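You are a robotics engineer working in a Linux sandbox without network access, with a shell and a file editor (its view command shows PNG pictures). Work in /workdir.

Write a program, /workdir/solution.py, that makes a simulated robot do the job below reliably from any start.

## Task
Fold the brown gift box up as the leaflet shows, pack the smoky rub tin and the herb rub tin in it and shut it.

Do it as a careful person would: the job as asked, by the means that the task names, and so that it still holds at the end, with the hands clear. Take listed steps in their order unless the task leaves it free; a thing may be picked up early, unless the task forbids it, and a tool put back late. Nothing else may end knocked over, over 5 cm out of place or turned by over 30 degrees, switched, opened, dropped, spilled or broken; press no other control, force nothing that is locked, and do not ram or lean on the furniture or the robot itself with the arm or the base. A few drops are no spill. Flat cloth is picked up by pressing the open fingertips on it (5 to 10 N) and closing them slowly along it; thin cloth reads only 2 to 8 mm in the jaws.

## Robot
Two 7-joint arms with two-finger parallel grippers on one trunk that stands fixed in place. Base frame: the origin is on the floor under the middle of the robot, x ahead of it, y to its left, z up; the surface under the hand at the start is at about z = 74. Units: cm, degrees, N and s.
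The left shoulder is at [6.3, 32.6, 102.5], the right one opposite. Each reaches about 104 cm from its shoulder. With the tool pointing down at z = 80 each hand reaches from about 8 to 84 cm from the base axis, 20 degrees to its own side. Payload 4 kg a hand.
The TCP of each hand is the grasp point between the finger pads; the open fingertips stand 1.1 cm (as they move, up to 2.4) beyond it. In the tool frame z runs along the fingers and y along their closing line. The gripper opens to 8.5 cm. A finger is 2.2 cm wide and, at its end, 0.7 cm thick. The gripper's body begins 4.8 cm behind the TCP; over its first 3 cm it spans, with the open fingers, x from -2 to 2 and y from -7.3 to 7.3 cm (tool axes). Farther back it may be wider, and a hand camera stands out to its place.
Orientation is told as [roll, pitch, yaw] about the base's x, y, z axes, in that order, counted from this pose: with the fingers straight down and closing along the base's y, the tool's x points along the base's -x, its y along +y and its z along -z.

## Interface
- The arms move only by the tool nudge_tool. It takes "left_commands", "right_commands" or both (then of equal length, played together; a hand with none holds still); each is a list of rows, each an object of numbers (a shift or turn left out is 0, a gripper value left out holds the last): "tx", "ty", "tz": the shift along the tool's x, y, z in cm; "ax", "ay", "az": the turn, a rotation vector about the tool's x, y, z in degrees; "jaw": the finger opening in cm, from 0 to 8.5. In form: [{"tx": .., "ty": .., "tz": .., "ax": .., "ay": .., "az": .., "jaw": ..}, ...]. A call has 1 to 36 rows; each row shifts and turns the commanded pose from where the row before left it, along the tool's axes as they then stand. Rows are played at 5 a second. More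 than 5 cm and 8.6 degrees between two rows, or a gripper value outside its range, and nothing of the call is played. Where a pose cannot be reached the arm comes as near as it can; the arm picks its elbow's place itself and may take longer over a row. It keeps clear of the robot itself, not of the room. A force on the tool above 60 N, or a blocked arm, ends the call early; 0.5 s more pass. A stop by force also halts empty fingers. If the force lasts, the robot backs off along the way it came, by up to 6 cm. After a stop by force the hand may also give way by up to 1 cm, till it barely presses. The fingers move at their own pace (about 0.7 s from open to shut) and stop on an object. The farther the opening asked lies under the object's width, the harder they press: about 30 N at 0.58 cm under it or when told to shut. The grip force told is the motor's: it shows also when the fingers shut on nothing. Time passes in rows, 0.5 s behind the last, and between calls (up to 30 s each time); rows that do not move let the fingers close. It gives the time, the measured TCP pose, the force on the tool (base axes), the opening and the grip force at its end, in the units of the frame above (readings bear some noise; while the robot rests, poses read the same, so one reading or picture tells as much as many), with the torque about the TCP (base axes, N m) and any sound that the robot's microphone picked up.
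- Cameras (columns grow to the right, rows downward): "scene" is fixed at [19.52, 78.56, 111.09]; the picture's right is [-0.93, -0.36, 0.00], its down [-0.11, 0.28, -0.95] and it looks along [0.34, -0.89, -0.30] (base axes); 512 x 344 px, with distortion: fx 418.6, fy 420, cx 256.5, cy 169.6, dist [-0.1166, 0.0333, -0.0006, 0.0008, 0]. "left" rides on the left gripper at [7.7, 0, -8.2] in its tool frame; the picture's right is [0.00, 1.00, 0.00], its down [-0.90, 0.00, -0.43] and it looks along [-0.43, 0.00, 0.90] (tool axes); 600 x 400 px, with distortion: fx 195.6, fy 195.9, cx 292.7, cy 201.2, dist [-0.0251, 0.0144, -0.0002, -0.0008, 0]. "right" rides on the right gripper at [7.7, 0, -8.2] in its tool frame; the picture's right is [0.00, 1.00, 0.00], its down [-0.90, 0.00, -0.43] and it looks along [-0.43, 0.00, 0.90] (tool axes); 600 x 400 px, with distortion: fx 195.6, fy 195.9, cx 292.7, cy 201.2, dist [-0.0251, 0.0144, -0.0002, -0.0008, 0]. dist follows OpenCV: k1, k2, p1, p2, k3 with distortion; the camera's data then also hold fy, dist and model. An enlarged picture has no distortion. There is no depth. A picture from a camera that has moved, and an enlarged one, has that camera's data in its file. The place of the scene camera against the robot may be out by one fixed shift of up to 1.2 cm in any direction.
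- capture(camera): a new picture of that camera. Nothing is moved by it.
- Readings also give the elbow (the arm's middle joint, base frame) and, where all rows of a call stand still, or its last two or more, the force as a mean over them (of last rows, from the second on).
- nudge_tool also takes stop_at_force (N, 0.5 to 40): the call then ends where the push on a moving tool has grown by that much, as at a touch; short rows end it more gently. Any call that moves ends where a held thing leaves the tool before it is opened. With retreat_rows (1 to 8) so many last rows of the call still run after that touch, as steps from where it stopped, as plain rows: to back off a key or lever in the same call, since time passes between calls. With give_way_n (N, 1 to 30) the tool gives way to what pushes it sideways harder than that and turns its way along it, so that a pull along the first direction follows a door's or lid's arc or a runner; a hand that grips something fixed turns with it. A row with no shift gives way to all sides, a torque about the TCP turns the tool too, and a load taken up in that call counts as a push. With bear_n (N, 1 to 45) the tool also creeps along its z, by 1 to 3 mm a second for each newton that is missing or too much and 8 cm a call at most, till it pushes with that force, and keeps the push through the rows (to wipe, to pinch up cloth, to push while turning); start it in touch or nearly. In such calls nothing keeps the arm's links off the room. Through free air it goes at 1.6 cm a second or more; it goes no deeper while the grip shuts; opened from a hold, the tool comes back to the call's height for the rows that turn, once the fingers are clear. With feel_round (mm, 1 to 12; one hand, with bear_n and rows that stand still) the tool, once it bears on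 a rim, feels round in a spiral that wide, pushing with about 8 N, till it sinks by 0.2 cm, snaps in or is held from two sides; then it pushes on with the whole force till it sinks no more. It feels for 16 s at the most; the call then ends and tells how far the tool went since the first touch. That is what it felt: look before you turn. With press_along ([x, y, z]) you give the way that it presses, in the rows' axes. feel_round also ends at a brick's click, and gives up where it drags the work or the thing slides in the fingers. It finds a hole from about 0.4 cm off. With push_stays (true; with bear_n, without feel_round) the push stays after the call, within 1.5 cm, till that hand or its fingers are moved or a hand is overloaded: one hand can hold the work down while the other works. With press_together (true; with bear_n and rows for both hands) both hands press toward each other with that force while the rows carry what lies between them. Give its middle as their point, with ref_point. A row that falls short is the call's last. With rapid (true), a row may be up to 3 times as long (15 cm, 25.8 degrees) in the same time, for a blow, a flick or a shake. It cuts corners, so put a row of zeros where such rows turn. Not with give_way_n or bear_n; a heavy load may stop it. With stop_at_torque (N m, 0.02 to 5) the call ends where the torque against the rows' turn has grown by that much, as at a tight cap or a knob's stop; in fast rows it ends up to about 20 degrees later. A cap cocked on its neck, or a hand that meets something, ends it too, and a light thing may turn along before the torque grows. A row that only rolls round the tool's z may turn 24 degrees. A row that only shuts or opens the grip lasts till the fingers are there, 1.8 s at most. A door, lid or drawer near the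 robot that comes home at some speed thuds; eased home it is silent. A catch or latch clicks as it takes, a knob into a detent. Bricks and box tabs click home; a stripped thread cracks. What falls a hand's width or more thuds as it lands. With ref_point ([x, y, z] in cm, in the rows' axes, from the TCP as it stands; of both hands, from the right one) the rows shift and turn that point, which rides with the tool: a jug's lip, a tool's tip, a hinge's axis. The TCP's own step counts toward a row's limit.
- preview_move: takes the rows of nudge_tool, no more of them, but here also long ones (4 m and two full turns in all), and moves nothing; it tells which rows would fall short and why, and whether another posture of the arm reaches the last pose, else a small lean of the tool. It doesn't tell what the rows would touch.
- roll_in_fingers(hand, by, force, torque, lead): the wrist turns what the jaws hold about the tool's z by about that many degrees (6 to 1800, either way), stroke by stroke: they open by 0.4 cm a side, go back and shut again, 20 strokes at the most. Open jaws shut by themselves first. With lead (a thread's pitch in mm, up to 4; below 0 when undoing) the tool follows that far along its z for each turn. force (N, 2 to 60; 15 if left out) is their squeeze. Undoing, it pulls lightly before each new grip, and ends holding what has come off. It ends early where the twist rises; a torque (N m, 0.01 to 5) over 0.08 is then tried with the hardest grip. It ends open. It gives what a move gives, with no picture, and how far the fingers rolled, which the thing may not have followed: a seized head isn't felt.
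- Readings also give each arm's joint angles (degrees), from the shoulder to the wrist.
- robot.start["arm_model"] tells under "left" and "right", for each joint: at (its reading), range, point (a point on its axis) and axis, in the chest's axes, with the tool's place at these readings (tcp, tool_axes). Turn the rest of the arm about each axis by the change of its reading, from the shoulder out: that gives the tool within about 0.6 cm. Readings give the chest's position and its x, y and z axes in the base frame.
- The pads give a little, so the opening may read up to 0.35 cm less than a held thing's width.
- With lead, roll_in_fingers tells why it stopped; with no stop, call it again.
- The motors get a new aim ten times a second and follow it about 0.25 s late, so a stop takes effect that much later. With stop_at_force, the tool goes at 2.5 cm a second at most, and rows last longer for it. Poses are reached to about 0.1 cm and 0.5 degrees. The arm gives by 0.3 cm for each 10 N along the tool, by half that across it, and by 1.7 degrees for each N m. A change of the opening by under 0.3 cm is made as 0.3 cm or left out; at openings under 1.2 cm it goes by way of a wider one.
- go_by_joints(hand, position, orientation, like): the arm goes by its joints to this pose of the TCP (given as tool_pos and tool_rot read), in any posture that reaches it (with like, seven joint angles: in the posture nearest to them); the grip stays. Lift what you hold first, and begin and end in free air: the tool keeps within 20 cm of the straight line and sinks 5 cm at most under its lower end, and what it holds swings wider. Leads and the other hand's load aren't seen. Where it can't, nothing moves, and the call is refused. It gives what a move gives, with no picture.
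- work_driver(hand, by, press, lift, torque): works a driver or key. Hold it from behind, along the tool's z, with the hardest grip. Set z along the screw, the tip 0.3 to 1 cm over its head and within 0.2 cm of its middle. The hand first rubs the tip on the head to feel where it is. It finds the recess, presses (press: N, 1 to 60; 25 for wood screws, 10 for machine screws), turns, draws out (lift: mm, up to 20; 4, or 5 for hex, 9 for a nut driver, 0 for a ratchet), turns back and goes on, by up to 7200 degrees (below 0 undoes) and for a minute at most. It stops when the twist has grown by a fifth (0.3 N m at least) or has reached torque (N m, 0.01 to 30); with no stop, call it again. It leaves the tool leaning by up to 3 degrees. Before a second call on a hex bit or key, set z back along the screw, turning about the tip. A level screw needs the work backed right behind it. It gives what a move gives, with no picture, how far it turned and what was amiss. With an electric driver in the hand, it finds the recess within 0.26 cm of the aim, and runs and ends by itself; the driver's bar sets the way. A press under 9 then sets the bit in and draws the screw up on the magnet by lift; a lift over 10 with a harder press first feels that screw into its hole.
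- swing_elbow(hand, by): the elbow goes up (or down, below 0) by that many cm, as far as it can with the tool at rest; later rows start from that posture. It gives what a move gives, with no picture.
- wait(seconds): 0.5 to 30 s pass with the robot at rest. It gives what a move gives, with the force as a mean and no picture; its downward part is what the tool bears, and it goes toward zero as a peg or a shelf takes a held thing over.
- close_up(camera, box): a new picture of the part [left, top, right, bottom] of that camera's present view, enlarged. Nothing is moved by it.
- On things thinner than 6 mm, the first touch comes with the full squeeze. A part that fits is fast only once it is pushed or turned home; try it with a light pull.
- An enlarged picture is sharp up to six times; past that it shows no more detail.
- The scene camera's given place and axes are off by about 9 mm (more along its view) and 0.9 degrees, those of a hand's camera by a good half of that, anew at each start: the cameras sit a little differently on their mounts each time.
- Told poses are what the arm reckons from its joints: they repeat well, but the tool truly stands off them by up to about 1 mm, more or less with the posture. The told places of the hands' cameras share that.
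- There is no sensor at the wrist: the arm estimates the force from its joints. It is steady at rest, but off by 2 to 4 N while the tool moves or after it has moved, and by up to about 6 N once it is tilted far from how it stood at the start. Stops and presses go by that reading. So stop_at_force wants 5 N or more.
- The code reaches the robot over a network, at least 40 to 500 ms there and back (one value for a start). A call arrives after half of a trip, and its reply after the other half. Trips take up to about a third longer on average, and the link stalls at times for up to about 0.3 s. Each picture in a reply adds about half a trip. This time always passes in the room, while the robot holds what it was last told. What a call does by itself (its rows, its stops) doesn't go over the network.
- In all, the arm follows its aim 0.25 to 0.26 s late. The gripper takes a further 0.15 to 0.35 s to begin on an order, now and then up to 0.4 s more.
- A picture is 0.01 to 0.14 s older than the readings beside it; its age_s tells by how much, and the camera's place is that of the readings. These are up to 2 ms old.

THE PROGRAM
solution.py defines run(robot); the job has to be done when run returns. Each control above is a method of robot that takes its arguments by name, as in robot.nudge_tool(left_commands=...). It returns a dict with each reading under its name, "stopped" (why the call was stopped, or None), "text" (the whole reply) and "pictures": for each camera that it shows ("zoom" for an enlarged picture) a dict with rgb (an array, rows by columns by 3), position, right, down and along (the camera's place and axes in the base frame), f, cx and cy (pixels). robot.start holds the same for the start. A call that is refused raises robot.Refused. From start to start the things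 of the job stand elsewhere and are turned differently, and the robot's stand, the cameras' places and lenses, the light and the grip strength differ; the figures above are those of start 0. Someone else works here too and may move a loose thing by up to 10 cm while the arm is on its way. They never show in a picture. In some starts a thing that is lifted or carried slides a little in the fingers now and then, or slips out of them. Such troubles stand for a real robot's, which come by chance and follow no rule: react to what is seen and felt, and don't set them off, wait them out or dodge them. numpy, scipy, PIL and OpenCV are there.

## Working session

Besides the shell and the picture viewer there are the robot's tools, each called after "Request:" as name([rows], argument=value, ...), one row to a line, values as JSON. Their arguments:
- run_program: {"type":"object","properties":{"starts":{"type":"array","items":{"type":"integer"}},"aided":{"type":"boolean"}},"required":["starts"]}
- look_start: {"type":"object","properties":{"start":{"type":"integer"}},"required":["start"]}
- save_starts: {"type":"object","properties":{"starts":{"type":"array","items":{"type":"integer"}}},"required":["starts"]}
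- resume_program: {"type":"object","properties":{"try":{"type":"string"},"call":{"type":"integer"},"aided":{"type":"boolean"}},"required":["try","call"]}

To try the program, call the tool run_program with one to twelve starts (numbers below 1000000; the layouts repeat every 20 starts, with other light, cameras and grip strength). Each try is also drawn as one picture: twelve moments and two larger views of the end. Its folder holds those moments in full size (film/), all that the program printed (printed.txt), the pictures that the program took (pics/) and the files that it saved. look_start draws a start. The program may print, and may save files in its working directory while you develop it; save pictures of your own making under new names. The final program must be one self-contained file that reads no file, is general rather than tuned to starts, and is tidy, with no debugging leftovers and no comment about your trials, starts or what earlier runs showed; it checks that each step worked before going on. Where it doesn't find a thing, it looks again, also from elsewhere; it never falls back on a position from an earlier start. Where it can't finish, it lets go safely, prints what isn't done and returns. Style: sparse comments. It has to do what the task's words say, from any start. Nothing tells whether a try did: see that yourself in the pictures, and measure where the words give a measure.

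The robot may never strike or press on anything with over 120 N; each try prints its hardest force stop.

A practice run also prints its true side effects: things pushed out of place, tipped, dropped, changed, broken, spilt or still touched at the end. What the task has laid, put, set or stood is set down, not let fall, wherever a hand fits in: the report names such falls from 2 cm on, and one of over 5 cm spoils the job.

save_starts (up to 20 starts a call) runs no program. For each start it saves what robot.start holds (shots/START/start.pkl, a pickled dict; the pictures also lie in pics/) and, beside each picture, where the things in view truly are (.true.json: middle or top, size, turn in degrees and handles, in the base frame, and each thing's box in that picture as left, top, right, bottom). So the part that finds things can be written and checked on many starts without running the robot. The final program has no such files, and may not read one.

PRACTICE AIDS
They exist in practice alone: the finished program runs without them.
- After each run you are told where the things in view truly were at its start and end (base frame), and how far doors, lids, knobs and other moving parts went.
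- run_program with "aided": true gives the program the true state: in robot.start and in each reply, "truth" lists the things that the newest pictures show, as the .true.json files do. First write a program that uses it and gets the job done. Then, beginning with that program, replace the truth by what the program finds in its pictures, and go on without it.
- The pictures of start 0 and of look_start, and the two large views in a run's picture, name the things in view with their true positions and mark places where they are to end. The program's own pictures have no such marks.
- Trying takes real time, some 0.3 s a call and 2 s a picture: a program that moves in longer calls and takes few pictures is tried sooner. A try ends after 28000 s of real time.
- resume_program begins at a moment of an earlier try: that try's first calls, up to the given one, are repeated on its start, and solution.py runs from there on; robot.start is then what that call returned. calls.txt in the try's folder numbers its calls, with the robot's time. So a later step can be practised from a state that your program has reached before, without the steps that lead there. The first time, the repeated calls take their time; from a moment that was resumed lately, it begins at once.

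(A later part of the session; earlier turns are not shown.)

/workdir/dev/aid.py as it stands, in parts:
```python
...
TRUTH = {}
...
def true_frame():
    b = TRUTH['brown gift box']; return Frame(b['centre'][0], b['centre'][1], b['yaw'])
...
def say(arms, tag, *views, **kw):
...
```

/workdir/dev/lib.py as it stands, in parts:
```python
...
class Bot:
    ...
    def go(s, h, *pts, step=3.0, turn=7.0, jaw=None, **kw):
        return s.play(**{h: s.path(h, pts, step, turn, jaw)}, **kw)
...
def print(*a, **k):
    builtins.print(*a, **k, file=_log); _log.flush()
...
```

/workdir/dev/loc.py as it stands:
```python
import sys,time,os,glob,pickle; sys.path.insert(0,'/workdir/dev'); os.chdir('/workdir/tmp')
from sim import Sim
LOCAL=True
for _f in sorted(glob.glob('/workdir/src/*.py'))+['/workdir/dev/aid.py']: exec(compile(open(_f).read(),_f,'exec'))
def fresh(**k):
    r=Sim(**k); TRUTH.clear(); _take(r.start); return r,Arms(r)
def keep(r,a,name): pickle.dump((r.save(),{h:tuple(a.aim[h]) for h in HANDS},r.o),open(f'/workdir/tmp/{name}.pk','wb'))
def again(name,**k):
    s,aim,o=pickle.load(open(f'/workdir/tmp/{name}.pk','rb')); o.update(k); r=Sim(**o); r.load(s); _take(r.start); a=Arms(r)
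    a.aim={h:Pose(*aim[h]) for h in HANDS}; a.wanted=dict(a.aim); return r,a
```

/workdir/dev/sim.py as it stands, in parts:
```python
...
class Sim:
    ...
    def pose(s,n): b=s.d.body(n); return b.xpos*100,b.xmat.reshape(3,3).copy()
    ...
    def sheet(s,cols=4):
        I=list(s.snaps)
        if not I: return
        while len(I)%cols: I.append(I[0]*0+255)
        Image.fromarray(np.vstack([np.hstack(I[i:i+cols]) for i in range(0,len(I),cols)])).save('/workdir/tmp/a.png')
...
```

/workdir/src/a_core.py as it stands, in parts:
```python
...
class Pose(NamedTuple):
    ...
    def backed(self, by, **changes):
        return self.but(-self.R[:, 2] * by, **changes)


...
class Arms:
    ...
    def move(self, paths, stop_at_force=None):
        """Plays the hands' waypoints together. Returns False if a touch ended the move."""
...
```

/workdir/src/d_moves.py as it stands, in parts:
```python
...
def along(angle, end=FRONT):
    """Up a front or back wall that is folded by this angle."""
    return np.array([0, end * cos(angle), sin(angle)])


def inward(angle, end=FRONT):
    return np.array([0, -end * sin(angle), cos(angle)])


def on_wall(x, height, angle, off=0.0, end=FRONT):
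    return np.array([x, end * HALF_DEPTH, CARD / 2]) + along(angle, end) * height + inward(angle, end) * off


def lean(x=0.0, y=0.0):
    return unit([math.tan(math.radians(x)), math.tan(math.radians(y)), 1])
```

View /workdir/tmp/a.png

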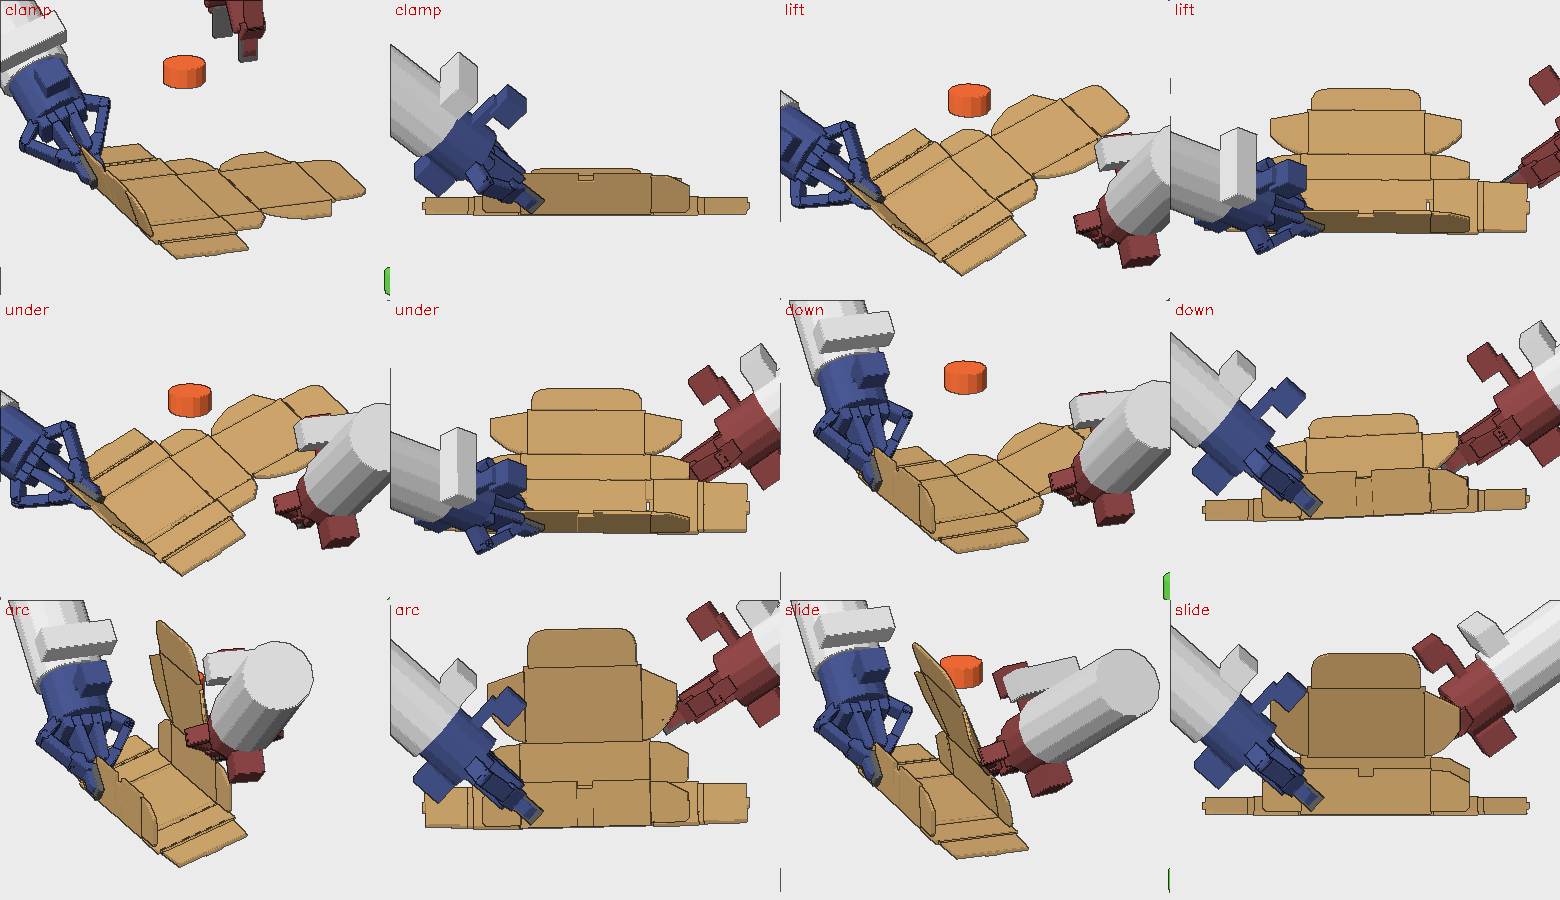

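```bash
cd /workdir; cat > dev/st1.py <<'E'
def lift_front(a, h, F, x=-3.0, cam=X, views=()):
    reach, gap, squeeze, press, top = 0.6 + PAD, 0.8, 0.7, 1.1, 48

    def rolled(roll, jaw, height, step=SLOW):
        heel = np.array([x, reach - HALF_DEPTH, CARD + height])
        return F.pose(heel + along(roll) * (PAD + jaw / 2), inward(roll), cam, jaw, step)

    def span(roll):
        return reach * cos(roll) + math.sqrt(WALL ** 2 - (reach * sin(roll)) ** 2) - PAD - squeeze

    wide = WALL + gap + reach - PAD
    K = dict(half=12, at=(0, -5, 4))
    a.go(h, rolled(-3, wide, 8, FAST), rolled(-3, wide, 1, EASY), rolled(-3, wide, -press, CREEP), rolled(-3, wide, -press),
         *[rolled(-3, span(0), -press, CREEP)] * 3, *[rolled(t, span(t), -press) for t in np.linspace(-3, top, 13)[1:]]); say(a, 'roll', *views, **K)
    wide = span(top) + 2.2
    a.go(h, *[rolled(top, wide, -press)] * 2, rolled(top, wide, 3, EASY), rolled(10, wide, 6, FAST)); say(a, 'off')
    G = F.pose(on_wall(x, 2.8, 0) + Z * 1.75, along(58), cam, 4, SLOW)
    a.go(h, G.backed(6, step=FAST), G.backed(2.5, step=EASY), G, *[grip(F, x, cam, 58, 0)] * 3); say(a, 'clamp', *views, **K)
    a.go(h, *[grip(F, x, cam, t, 0) for t in (*np.linspace(58, 132, 12), 120, 105, 90, 70)]); say(a, 'over', *views, **K)

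def grip(F, x, cam, angle, jaw, step=SLOW, height=2.8):
    return F.pose(on_wall(x, height, angle), along(angle), cam, jaw, step)

def back_wall(a, h, F, x, cam, views=(), last=155):
    o = OTHER[h]; K = dict(half=22, at=(0, 5, 6)); pc = F.side * SIDE[o] * -X * 0 + cam
    def finger(r, angle, tilt=50, step=EASY, off=0.9):
        return F.pose(on_wall(0, r, angle, -off, BACK), lean(0, tilt), pc, 0, step)
    low = 0.45
    a.go(h, *[grip(F, x, cam, 70, 1.5)] * 2, grip(F, x, cam, 70, 1.5, height=low + .3), *[grip(F, x, cam, 70, 0, height=low + .3)] * 3); say(a, 'regrip', *views, **K)
    g = lambda t, step=SLOW: grip(F, x, cam, t, 0, step, height=low + .3)
    a.move({h: [g(48, EASY).but(Z * 2.0)], o: [F.pose((0, 29, 14), lean(0, 50), pc, 0), F.pose((0, 28, 3.2), lean(0, 50), pc, 0)]}); say(a, 'lift', *views, **K)
    a.go(o, F.pose((0, 21.5, 3.2), lean(0, 50), pc, 0, EASY))
    a.go(h, g(70, EASY), g(100, EASY)); say(a, 'down', *views, **K)
    a.go(o, *[finger(17, t) for t in range(20, 51, 10)]); say(a, 'arc', *views, **K)
    a.move({o: [finger(17, t) for t in range(60, 91, 10)], h: [g(100), g(100), g(80)]}); say(a, 'arc', *views, **K)
    a.move({o: [finger(10, 92), finger(4.3, 95), finger(4.3, 110, 45, SLOW)], h: [g(50)]}); say(a, 'slide', *views, **K)
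    for t in (130, 145, 155, 165, 175):
        a.go(o, finger(4.3, t, 20, CREEP, .4)); say(a, f'push{t}', *(views if t in (145, 175) else ()), **K)
        if TRUTH['back wall']['now'] > last: break
    a.go(o, finger(4.3, 140, 20, SLOW), finger(4.3, 110, 45, SLOW), finger(4.5, 70, 50, EASY), F.pose((0, 20, 10), lean(0, 50), pc, 0))
    a.go(h, g(70)); say(a, 'free', *views, **K)
E
cat > tmp/t4.py <<'E'
exec(open('/workdir/dev/loc.py').read()); exec(open('/workdir/dev/st1.py').read())
r,a=fresh(box=(40,4,180),tins=((65,40),(65,-40))); F=true_frame().of('left')
lift_front(a,'left',F,x=3,cam=X)
back_wall(a,'left',F,3,X,views=((90,0),)); r.sheet(); print(r.S['span']['lid'])
E
python3 tmp/t4.py
```

```text
roll t11.4 FW=56 box[39.99, 3.81, 74.15] 179.9 t0 L:F[ 0 15 35] w5.1 e1.3 R:F[0 0 0] w8.5 e0.0 
       Lpad:table=11 Lpad:floor=12 Lpad:FW=15
off t14.1 FW=29 box[39.99, 3.77, 74.15] 179.9 t0 L:F[0 0 0] w7.06 e0.0 R:F[0 0 0] w8.5 e0.0 
       Lpad:floor=17 Lpad:FW=6
clamp t18.2 FW=51 box[40.0, 2.96, 74.15] 179.9 t0 L:F[ 0 -5 10] w0.4 e0.4 R:F[0 0 0] w8.5 e0.0 
       Lpad:FW=26
over t27.0 FW=70 box[40.01, 3.97, 74.15] 180.0 t0 L:F[0 2 6] w0.24 e0.3 R:F[0 0 0] w8.5 e0.0 
       Lpad:FW=26
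regrip t29.7 FW=70 box[40.02, 3.98, 74.15] -180.0 t0 L:F[0 0 0] w0.24 e0.0 R:F[0 0 0] w8.5 e0.0 
       Lpad:FW=9
lift t35.4 FW=61 BW=-3 L=-2 box[40.04, 4.12, 77.25] -179.8 t13 L:F[0 0 0] w0.24 e0.0 R:F[0 0 1] w0.04 e0.1 
       Lpad:FW=13
down t38.8 FW=99 BW=13 L=16 TF=7 box[40.02, 4.05, 74.18] -180.0 t0 L:F[0 2 1] w0.24 e0.1 R:F[ 0 -2  0] w0.14 e0.1 
       Lpad:FW=12 Rfollower:TF=1 Rcoupler:TF=8
arc t40.9 FW=109 BW=24 L=20 TF=5 box[40.01, 4.07, 75.05] 180.0 t9 L:F[0 1 0] w0.24 e0.0 R:F[ 0 -1  0] w-0.05 e0.1 
       Lpad:FW=11 Rcoupler:TF=1 Rfollower:TF=1 Rbracket:TF=1
arc t43.0 FW=120 BW=27 L=16 box[40.03, 5.24, 77.51] 179.9 t40 L:F[0 2 1] w0.24 e0.1 R:F[ 0 -2  0] w-0.19 e0.1 
       Lpad:FW=49 Rfollower:TF=1 Rbracket:TF=1 Rcoupler:TF=0 Rpad:lid=2 Rbracket:lid=0 Lpad:floor=6
slide t45.7 FW=94 BW=14 L=4 box[40.02, 5.74, 78.02] 179.9 t44 L:F[0 1 0] w0.1 e0.0 R:F[ 0 -1  0] w0.11 e0.0 
       Lpad:floor=5 Lpad:FW=37 Rpad:lid=2 Rdriver:TF=1 Rdriver:lid=2 Rbracket:lid=0
push130 t48.0 FW=114 BW=16 box[40.05, 7.07, 78.91] 179.8 t64 L:F[0 2 0] w0.24 e0.1 R:F[ 0 -2  0] w-0.21 e0.1 
       Lpad:FW=26 Rdriver:lid=2 Lpad:floor=14 Rdriver:BW=3
push145 t49.3 FW=119 BW=10 box[40.07, 7.4, 79.02] 179.9 t69 L:F[0 2 0] w0.21 e0.1 R:F[ 0 -2  0] w-0.21 e0.1 
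       Lpad:floor=11 Lpad:FW=15 Rdriver:BW=3
push155 t50.4 FW=120 BW=10 box[40.07, 7.52, 79.05] 179.8 t71 L:F[0 2 0] w0.24 e0.1 R:F[ 0 -2  0] w-0.19 e0.1 
       Lpad:floor=12 Lpad:FW=15 Rdriver:BW=4
push165 t51.5 FW=122 BW=7 box[40.08, 7.62, 79.1] 179.8 t72 L:F[0 2 1] w0.24 e0.1 R:F[ 0 -2  0] w-0.14 e0.1 
       Lpad:floor=10 Lpad:FW=16 Rdriver:BW=4
push175 t52.6 FW=122 BW=5 box[40.08, 7.67, 79.11] 179.8 t73 L:F[0 2 1] w0.23 e0.1 R:F[ 0 -2 -1] w-0.05 e0.1 
       Lpad:floor=11 Lpad:FW=20 Rdriver:BW=3
free t58.2 FW=81 BW=14 L=11 TF=4 box[40.08, 4.21, 75.4] 179.9 t11 L:F[0 1 0] w0.24 e0.0 R:F[ 0 -1  0] w-0.19 e0.0 
       Lpad:floor=5 Lpad:FW=30 Rdriver:BW=4 Rdriver:lid=2 Rdriver:TF=1 Rcoupler:TF=1 Rfollower:TF=1
[np.float64(-6.343713703243209), np.float64(22.414652518026053)]
```

View /workdir/tmp/a.png

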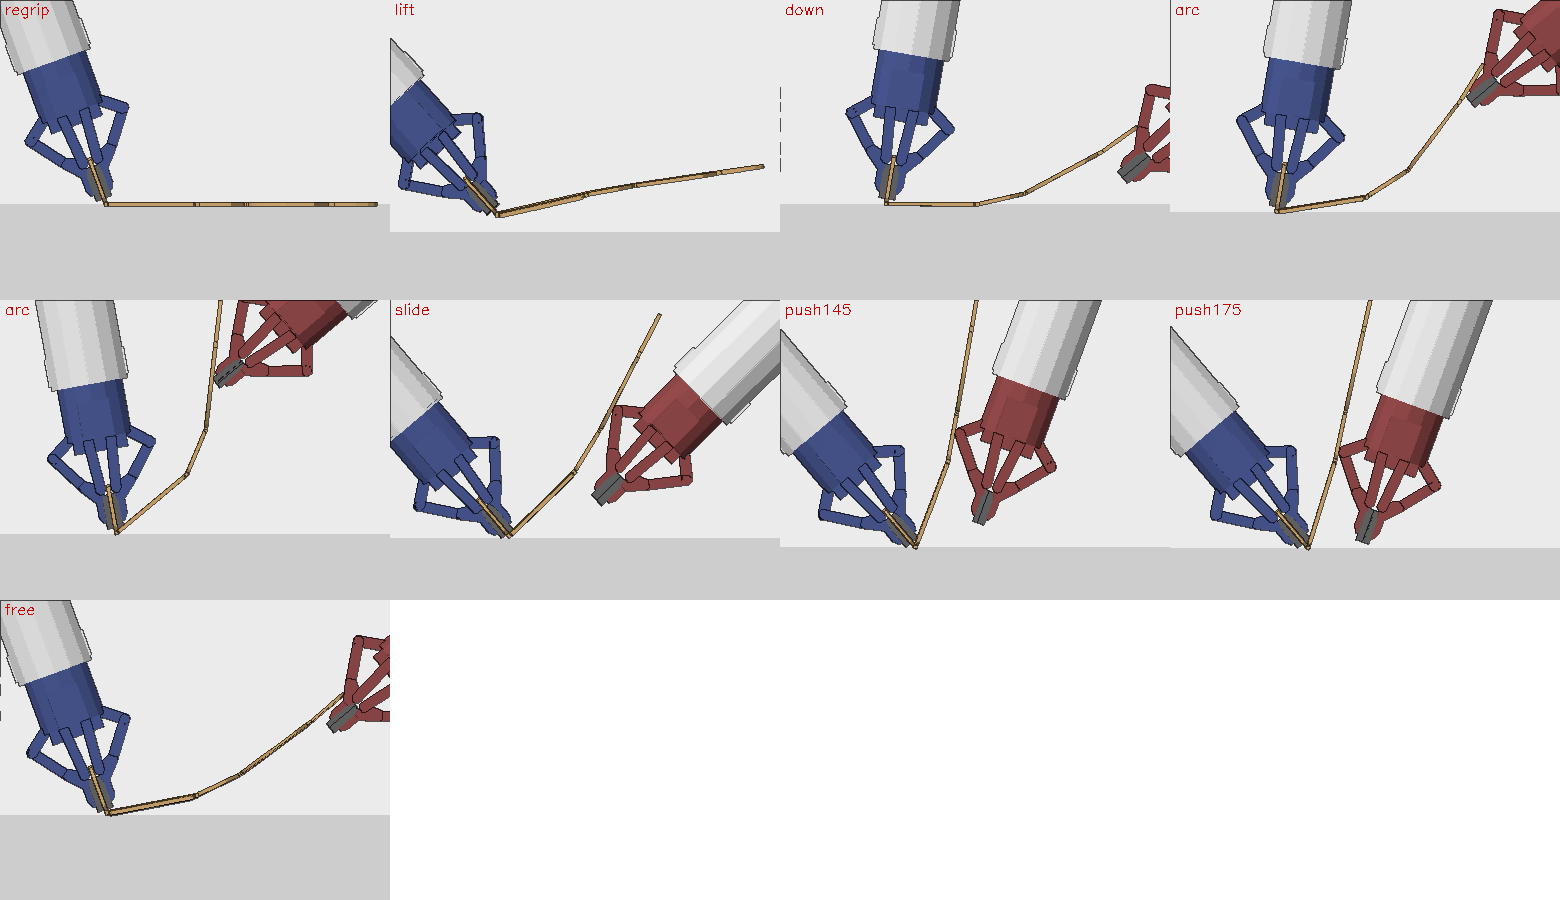

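```bash
cd /workdir; ls -la . src dev tmp | head -120
```

```text
.:
total 48
drwxr-xr-x  9 agent agent 4096 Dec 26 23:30 .
drwxr-xr-x 22 root  root  4096 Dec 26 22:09 ..
drwxr-xr-x  2 agent agent 4096 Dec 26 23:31 dev
drwxr-xr-x  2 agent agent 4096 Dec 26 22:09 pics
drwxr-xr-x 20 agent agent 4096 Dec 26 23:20 runs
drwxr-xr-x 22 agent agent 4096 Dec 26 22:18 shots
-rw-r--r--  1 agent agent 6957 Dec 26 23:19 solution.py
drwxr-xr-x  2 agent agent 4096 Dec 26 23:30 src
drwxr-xr-x  3 agent agent 4096 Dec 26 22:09 start0
drwxr-xr-x  2 agent agent 4096 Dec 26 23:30 tmp

dev:
total 80
drwxr-xr-x 2 agent agent  4096 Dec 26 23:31 .
drwxr-xr-x 9 agent agent  4096 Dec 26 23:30 ..
-rw-r--r-- 1 agent agent  2287 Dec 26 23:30 aid.py
-rw-r--r-- 1 agent agent  1115 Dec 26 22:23 e1.py
-rw-r--r-- 1 agent agent  1683 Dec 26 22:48 e2.py
-rw-r--r-- 1 agent agent  2900 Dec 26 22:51 e3.py
-rw-r--r-- 1 agent agent  1205 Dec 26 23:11 e4.py
-rw-r--r-- 1 agent agent   798 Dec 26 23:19 e5.py
-rw-r--r-- 1 agent agent  6159 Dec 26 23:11 lib.py
-rw-r--r-- 1 agent agent   661 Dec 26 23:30 loc.py
-rwxr-xr-x 1 agent agent   122 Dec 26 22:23 mk.sh
-rw-r--r-- 1 agent agent   824 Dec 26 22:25 sheet.py
-rwxr-xr-x 1 agent agent   160 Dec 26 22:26 show.sh
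-rw-r--r-- 1 agent agent 16953 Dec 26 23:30 sim.py
-rw-r--r-- 1 agent agent  2914 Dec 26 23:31 st1.py

src:
total 20
drwxr-xr-x 2 agent agent 4096 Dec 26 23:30 .
drwxr-xr-x 9 agent agent 4096 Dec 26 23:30 ..
-rw-r--r-- 1 agent agent 6520 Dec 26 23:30 a_core.py
-rw-r--r-- 1 agent agent  622 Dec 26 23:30 d_moves.py

tmp:
total 11308
drwxr-xr-x 2 agent agent    4096 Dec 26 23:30 .
drwxr-xr-x 9 agent agent    4096 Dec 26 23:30 ..
-rw-r--r-- 1 agent agent   75182 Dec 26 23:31 a.png
-rw-r--r-- 1 agent agent 3694481 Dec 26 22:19 all_left.png
-rw-r--r-- 1 agent agent 3703800 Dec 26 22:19 all_right.png
-rw-r--r-- 1 agent agent 4057070 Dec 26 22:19 all_scene.png
-rw-r--r-- 1 agent agent    3810 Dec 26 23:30 front.pk
-rw-r--r-- 1 agent agent    1410 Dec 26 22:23 geo.py
-rw-r--r-- 1 agent agent       0 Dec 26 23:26 log.txt
-rw-r--r-- 1 agent agent     854 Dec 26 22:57 rect.py
-rw-r--r-- 1 agent agent     421 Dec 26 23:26 t1.py
-rw-r--r-- 1 agent agent    1633 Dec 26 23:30 t2.py
-rw-r--r-- 1 agent agent     292 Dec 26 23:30 t3.py
-rw-r--r-- 1 agent agent     273 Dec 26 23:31 t4.py
-rw-r--r-- 1 agent agent    1361 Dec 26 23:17 top.py
```

```bash
cd /workdir; cat src/a_core.py; cat src/d_moves.py; cat dev/aid.py; cat dev/st1.py; cat dev/loc.py; cat tmp/t4.py
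```

```text
"""Folds the gift box as its leaflet shows, packs the two rub tins and shuts it."""
import math
import re
from typing import NamedTuple

import cv2
import numpy as np
from scipy import ndimage
from scipy.spatial.transform import Rotation

HANDS = ('left', 'right')
SIDE = {'left': -1, 'right': 1}
OTHER = {'left': 'right', 'right': 'left'}
X, Y, Z = np.eye(3)
DOWN = np.diag([-1.0, 1.0, -1.0])
TABLE = 74.0
CARD = 0.3
PAD = 0.75
OPEN = 8.5
FAST, EASY, SLOW, CREEP = 4.0, 1.5, 0.7, 0.35  # cm a row


class Failed(Exception):
    pass


def sin(degrees):
    return math.sin(math.radians(degrees))


def cos(degrees):
    return math.cos(math.radians(degrees))


def unit(v):
    return np.asarray(v, float) / np.linalg.norm(v)


def turn(axis, degrees):
    return cv2.Rodrigues(unit(axis) * math.radians(degrees))[0]


def rotvec(R):
    return Rotation.from_matrix(R).as_rotvec()


def wrap(degrees):
    return (degrees + 180) % 360 - 180


def finger_length(jaw):
    return float(np.interp(jaw, [0, 2, 4, 6, 7.5, 8.5], [2.36, 2.36, 2.21, 1.86, 1.46, 1.08]))


class Pose(NamedTuple):
    """A hand's pose, by the point midway between its fingertips, and the pace of the way there."""
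    tip: np.ndarray
    R: np.ndarray
    jaw: float
    step: float = FAST

    @property
    def tcp(self):
        return self.tip - self.R[:, 2] * finger_length(self.jaw)

    def but(self, shift=0, **changes):
        return self._replace(tip=self.tip + shift, **changes)

    def backed(self, by, **changes):
        return self.but(-self.R[:, 2] * by, **changes)


class Frame(NamedTuple):
    """The box's frame: x to its right, y to its lid, z up from the table. side = -1 mirrors x."""
    x: float
    y: float
    yaw: float
    z: float = TABLE
    side: int = 1

    def of(self, hand):
        return self._replace(side=SIDE[hand])

    def vector(self, v):
        return turn(Z, self.yaw) @ (np.asarray(v, float) * (self.side, 1, 1))

    def point(self, p):
        return self.vector(p) + (self.x, self.y, self.z)

    def local(self, p):
        return turn(Z, -self.yaw) @ (np.asarray(p, float) - (self.x, self.y, self.z)) * (self.side, 1, 1)

    def pose(self, tip, up, camera, jaw, step=FAST):
        """up runs from the fingertips to the wrist; camera is the side that the camera stands on."""
        z = -unit(self.vector(up))
        y = unit(np.cross(z, self.vector(camera)))
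        return Pose(self.point(tip), np.column_stack([np.cross(y, z), y, z]), jaw, step)


def between(a, b):
    """Rows from a to b at b's pace."""
    swing = rotvec(a.R.T @ b.R)
    length = max(np.linalg.norm(b.tip - a.tip), np.linalg.norm(b.tcp - a.tcp), abs(b.jaw - a.jaw) / 2)
    n = max(1, math.ceil(length / b.step - 0.01),
            math.ceil(np.degrees(np.linalg.norm(swing)) / np.clip(7 * b.step, 3, 8) - 0.01))
    return [Pose(a.tip + (b.tip - a.tip) * t, a.R @ cv2.Rodrigues(swing * t)[0], a.jaw + (b.jaw - a.jaw) * t, b.step)
            for t in np.arange(1, n + 1) / n]


def rows_along(start, waypoints):
    rows = []
    for pose in waypoints:
        rows += between(rows[-1] if rows else start, pose)
    return rows


class Arms:
    def __init__(self, robot):
        self.robot = robot
        self.reading = robot.start
        self.aim = {hand: self.measured(hand) for hand in HANDS}
        self.wanted = dict(self.aim)
        self.heard = ''

    def measured(self, hand, jaw=None):
        R = Rotation.from_euler('xyz', self.reading[hand + '_tool_rot'], degrees=True).as_matrix() @ DOWN
        jaw = float(np.clip(self.width(hand), 0, OPEN)) if jaw is None else jaw
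        return Pose(np.array(self.reading[hand + '_tool_pos']) + R[:, 2] * finger_length(jaw), R, jaw)

    def width(self, hand):
        return self.reading[hand + '_grip_width']

    def force(self, hand):
        return np.array(self.reading[hand + '_ft_force'])

    def note(self, reply):
        self.reading = reply
        self.heard += str(reply.get('sound', ''))

    def commands(self, hand, rows):
        last, commands = self.aim[hand], []
        for pose in rows:
            values = [*last.R.T @ (pose.tcp - last.tcp), *np.degrees(rotvec(last.R.T @ pose.R))]
            commands.append({key: round(float(v), 4) for key, v in zip(('tx', 'ty', 'tz', 'ax', 'ay', 'az'), values)})
            if abs(pose.jaw - last.jaw) > 1e-6:
                commands[-1]['jaw'] = round(float(np.clip(pose.jaw, 0, OPEN)), 3)
            last = pose
        return commands

    def move(self, paths, stop_at_force=None):
        """Plays the hands' waypoints together. Returns False if a touch ended the move."""
        rows = {hand: rows_along(self.aim[hand], path) for hand, path in paths.items()}
        self.wanted.update({hand: path[-1] for hand, path in paths.items()})
        options = {'stop_at_force': stop_at_force} if stop_at_force else {}
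        for _ in range(40):
            for hand in HANDS:
                if not rows.get(hand) and self.aim[hand] is not self.wanted[hand]:
                    rows[hand] = between(self.aim[hand], self.wanted[hand])
            rows = {hand: r for hand, r in rows.items() if r}
            if not rows:
                return True
            n = min(36, max(map(len, rows.values())))
            batch = {hand: (r + r[-1:] * n)[:n] for hand, r in rows.items()}
            self.note(self.robot.nudge_tool(**{hand + '_commands': self.commands(hand, r) for hand, r in batch.items()}, **options))
            stop = self.reading['stopped']
            if not stop:
                for hand in batch:
                    rows[hand] = rows[hand][n:]
                    self.aim[hand] = batch[hand][-1] if rows[hand] else self.wanted[hand]
                continue
            # A stop sets both hands' aims to where they stand.
            row = int(re.search(r'row (\d+)|$', stop).group(1) or n) - 1
            for hand in HANDS:
                self.aim[hand] = self.measured(hand, batch[hand][min(row, n - 1)].jaw if hand in batch else self.aim[hand].jaw)
            if 'left the tool' not in stop:
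                self.wanted.update({hand: self.aim[hand] for hand in paths})
                if stop_at_force:
                    return False
                raise Failed('the arm was stopped: ' + stop)
            rows = {hand: rows_along(self.aim[hand], r[min(row, len(r) - 1):]) for hand, r in rows.items()}
        raise Failed('the arm kept stopping')

    def go(self, hand, *waypoints, **options):
        return self.move({hand: waypoints}, **options)


# The blank, in its own frame.
HALF_DEPTH = 5.15
WALL = 5.5
EAR_X, SIDE_X, WING_X = 8.0, 8.32, 7.2
FRONT, BACK = -1, 1


def along(angle, end=FRONT):
    """Up a front or back wall that is folded by this angle."""
    return np.array([0, end * cos(angle), sin(angle)])


def inward(angle, end=FRONT):
    return np.array([0, -end * sin(angle), cos(angle)])


def on_wall(x, height, angle, off=0.0, end=FRONT):
    return np.array([x, end * HALF_DEPTH, CARD / 2]) + along(angle, end) * height + inward(angle, end) * off


def lean(x=0.0, y=0.0):
    return unit([math.tan(math.radians(x)), math.tan(math.radians(y)), 1])

# ---------------- dev helpers
import builtins, time as _time
_log = None
def log(*a):
    global _log
    if LOCAL: builtins.print(*a); return
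    if _log is None: _log = open('log.txt', 'w')
    builtins.print(*a, file=_log); _log.flush()
LOCAL = globals().get('LOCAL', False)
TRUTH = {}
def _take(rep):
    for t in rep.get('truth', []): TRUTH[t['name'].replace('brown gift box ', '')] = t
_note = Arms.note
def _note2(self, reply):
    _note(self, reply); _take(reply)
    if reply['stopped']: log('  STOP', reply['stopped'][:90])
    if not LOCAL:
        for k in reply:
            if k not in self.robot.start and k != 'truth': log('  KEY', k, reply[k])
Arms.note = _note2
def true_frame():
    b = TRUTH['brown gift box']; return Frame(b['centre'][0], b['centre'][1], b['yaw'])
def angles():
    b = TRUTH['brown gift box']
    return ' '.join(f"{''.join(w[0] for w in n.split()).upper()}={t['now']:.0f}" for n, t in TRUTH.items() if abs(t.get('now', 0)) > 1.5) + f" box{b['centre']} {b['yaw']} t{b['tilt']}"
def say(arms, tag, *views, **kw):
    L = arms.reading
    if not LOCAL: _take(arms.robot.start) if not TRUTH else 0
    err = lambda h: np.linalg.norm(arms.measured(h, arms.aim[h].jaw).tip - arms.aim[h].tip)
    log(f"{tag} t{L['t']}", angles(), *[f"{h[0].upper()}:F{np.round(arms.force(h)).astype(int)} w{arms.width(h)} e{err(h):.1f}" + ('' if LOCAL else f" q{np.round(L[h+'_joint angles']).astype(int)}") for h in HANDS], arms.heard)
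    arms.heard = ''
    if LOCAL:
        log('      ', arms.robot.hits())
        if views and SNAP: arms.robot.snap(tag, views, **kw)
    elif views and PICS: zoom(arms, kw.get('at', (0, 0, 4)), kw.get('half', 13))
SNAP = True; PICS = True
def zoom(arms, at, half, cam='scene'):
    c = arms.robot.start['pictures'].get(cam) if cam == 'scene' else None
    if c is None:
        c = arms.robot.capture(camera=cam)['pictures'][cam]
        if cam == 'scene': arms.robot.start['pictures'][cam] = c
    d = true_frame().point(at) - c['position']; z = d @ c['along']
    u = c['cx'] + c['f'] * (d @ c['right']) / z; v = c['cy'] + c['f'] * (d @ c['down']) / z; k = c['f'] * half / z
    H, W = c['rgb'].shape[:2]
    _take(arms.robot.close_up(camera=cam, box=[max(0, u - k * 1.5), max(0, v - k), min(W, u + k * 1.5), min(H, v + k)]))
def lift_front(a, h, F, x=-3.0, cam=X, views=()):
    reach, gap, squeeze, press, top = 0.6 + PAD, 0.8, 0.7, 1.1, 48

    def rolled(roll, jaw, height, step=SLOW):
        heel = np.array([x, reach - HALF_DEPTH, CARD + height])
        return F.pose(heel + along(roll) * (PAD + jaw / 2), inward(roll), cam, jaw, step)

    def span(roll):
        return reach * cos(roll) + math.sqrt(WALL ** 2 - (reach * sin(roll)) ** 2) - PAD - squeeze

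    wide = WALL + gap + reach - PAD
    K = dict(half=12, at=(0, -5, 4))
    a.go(h, rolled(-3, wide, 8, FAST), rolled(-3, wide, 1, EASY), rolled(-3, wide, -press, CREEP), rolled(-3, wide, -press),
         *[rolled(-3, span(0), -press, CREEP)] * 3, *[rolled(t, span(t), -press) for t in np.linspace(-3, top, 13)[1:]]); say(a, 'roll', *views, **K)
    wide = span(top) + 2.2
    a.go(h, *[rolled(top, wide, -press)] * 2, rolled(top, wide, 3, EASY), rolled(10, wide, 6, FAST)); say(a, 'off')
    G = F.pose(on_wall(x, 2.8, 0) + Z * 1.75, along(58), cam, 4, SLOW)
    a.go(h, G.backed(6, step=FAST), G.backed(2.5, step=EASY), G, *[grip(F, x, cam, 58, 0)] * 3); say(a, 'clamp', *views, **K)
    a.go(h, *[grip(F, x, cam, t, 0) for t in (*np.linspace(58, 132, 12), 120, 105, 90, 70)]); say(a, 'over', *views, **K)

def grip(F, x, cam, angle, jaw, step=SLOW, height=2.8):
    return F.pose(on_wall(x, height, angle), along(angle), cam, jaw, step)

def back_wall(a, h, F, x, cam, views=(), last=155):
    o = OTHER[h]; K = dict(half=22, at=(0, 5, 6)); pc = F.side * SIDE[o] * -X * 0 + cam
    def finger(r, angle, tilt=50, step=EASY, off=0.9):
        return F.pose(on_wall(0, r, angle, -off, BACK), lean(0, tilt), pc, 0, step)
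    low = 0.45
    a.go(h, *[grip(F, x, cam, 70, 1.5)] * 2, grip(F, x, cam, 70, 1.5, height=low + .3), *[grip(F, x, cam, 70, 0, height=low + .3)] * 3); say(a, 'regrip', *views, **K)
    g = lambda t, step=SLOW: grip(F, x, cam, t, 0, step, height=low + .3)
    a.move({h: [g(48, EASY).but(Z * 2.0)], o: [F.pose((0, 29, 14), lean(0, 50), pc, 0), F.pose((0, 28, 3.2), lean(0, 50), pc, 0)]}); say(a, 'lift', *views, **K)
    a.go(o, F.pose((0, 21.5, 3.2), lean(0, 50), pc, 0, EASY))
    a.go(h, g(70, EASY), g(100, EASY)); say(a, 'down', *views, **K)
    a.go(o, *[finger(17, t) for t in range(20, 51, 10)]); say(a, 'arc', *views, **K)
    a.move({o: [finger(17, t) for t in range(60, 91, 10)], h: [g(100), g(100), g(80)]}); say(a, 'arc', *views, **K)
    a.move({o: [finger(10, 92), finger(4.3, 95), finger(4.3, 110, 45, SLOW)], h: [g(50)]}); say(a, 'slide', *views, **K)
    for t in (130, 145, 155, 165, 175):
        a.go(o, finger(4.3, t, 20, CREEP, .4)); say(a, f'push{t}', *(views if t in (145, 175) else ()), **K)
        if TRUTH['back wall']['now'] > last: break
    a.go(o, finger(4.3, 140, 20, SLOW), finger(4.3, 110, 45, SLOW), finger(4.5, 70, 50, EASY), F.pose((0, 20, 10), lean(0, 50), pc, 0))
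    a.go(h, g(70)); say(a, 'free', *views, **K)
import sys,time,os,glob,pickle; sys.path.insert(0,'/workdir/dev'); os.chdir('/workdir/tmp')
from sim import Sim
LOCAL=True
for _f in sorted(glob.glob('/workdir/src/*.py'))+['/workdir/dev/aid.py']: exec(compile(open(_f).read(),_f,'exec'))
def fresh(**k):
    r=Sim(**k); TRUTH.clear(); _take(r.start); return r,Arms(r)
def keep(r,a,name): pickle.dump((r.save(),{h:tuple(a.aim[h]) for h in HANDS},r.o),open(f'/workdir/tmp/{name}.pk','wb'))
def again(name,**k):
    s,aim,o=pickle.load(open(f'/workdir/tmp/{name}.pk','rb')); o.update(k); r=Sim(**o); r.load(s); _take(r.start); a=Arms(r)
    a.aim={h:Pose(*aim[h]) for h in HANDS}; a.wanted=dict(a.aim); return r,a
exec(open('/workdir/dev/loc.py').read()); exec(open('/workdir/dev/st1.py').read())
r,a=fresh(box=(40,4,180),tins=((65,40),(65,-40))); F=true_frame().of('left')
lift_front(a,'left',F,x=3,cam=X)
back_wall(a,'left',F,3,X,views=((90,0),)); r.sheet(); print(r.S['span']['lid'])
```

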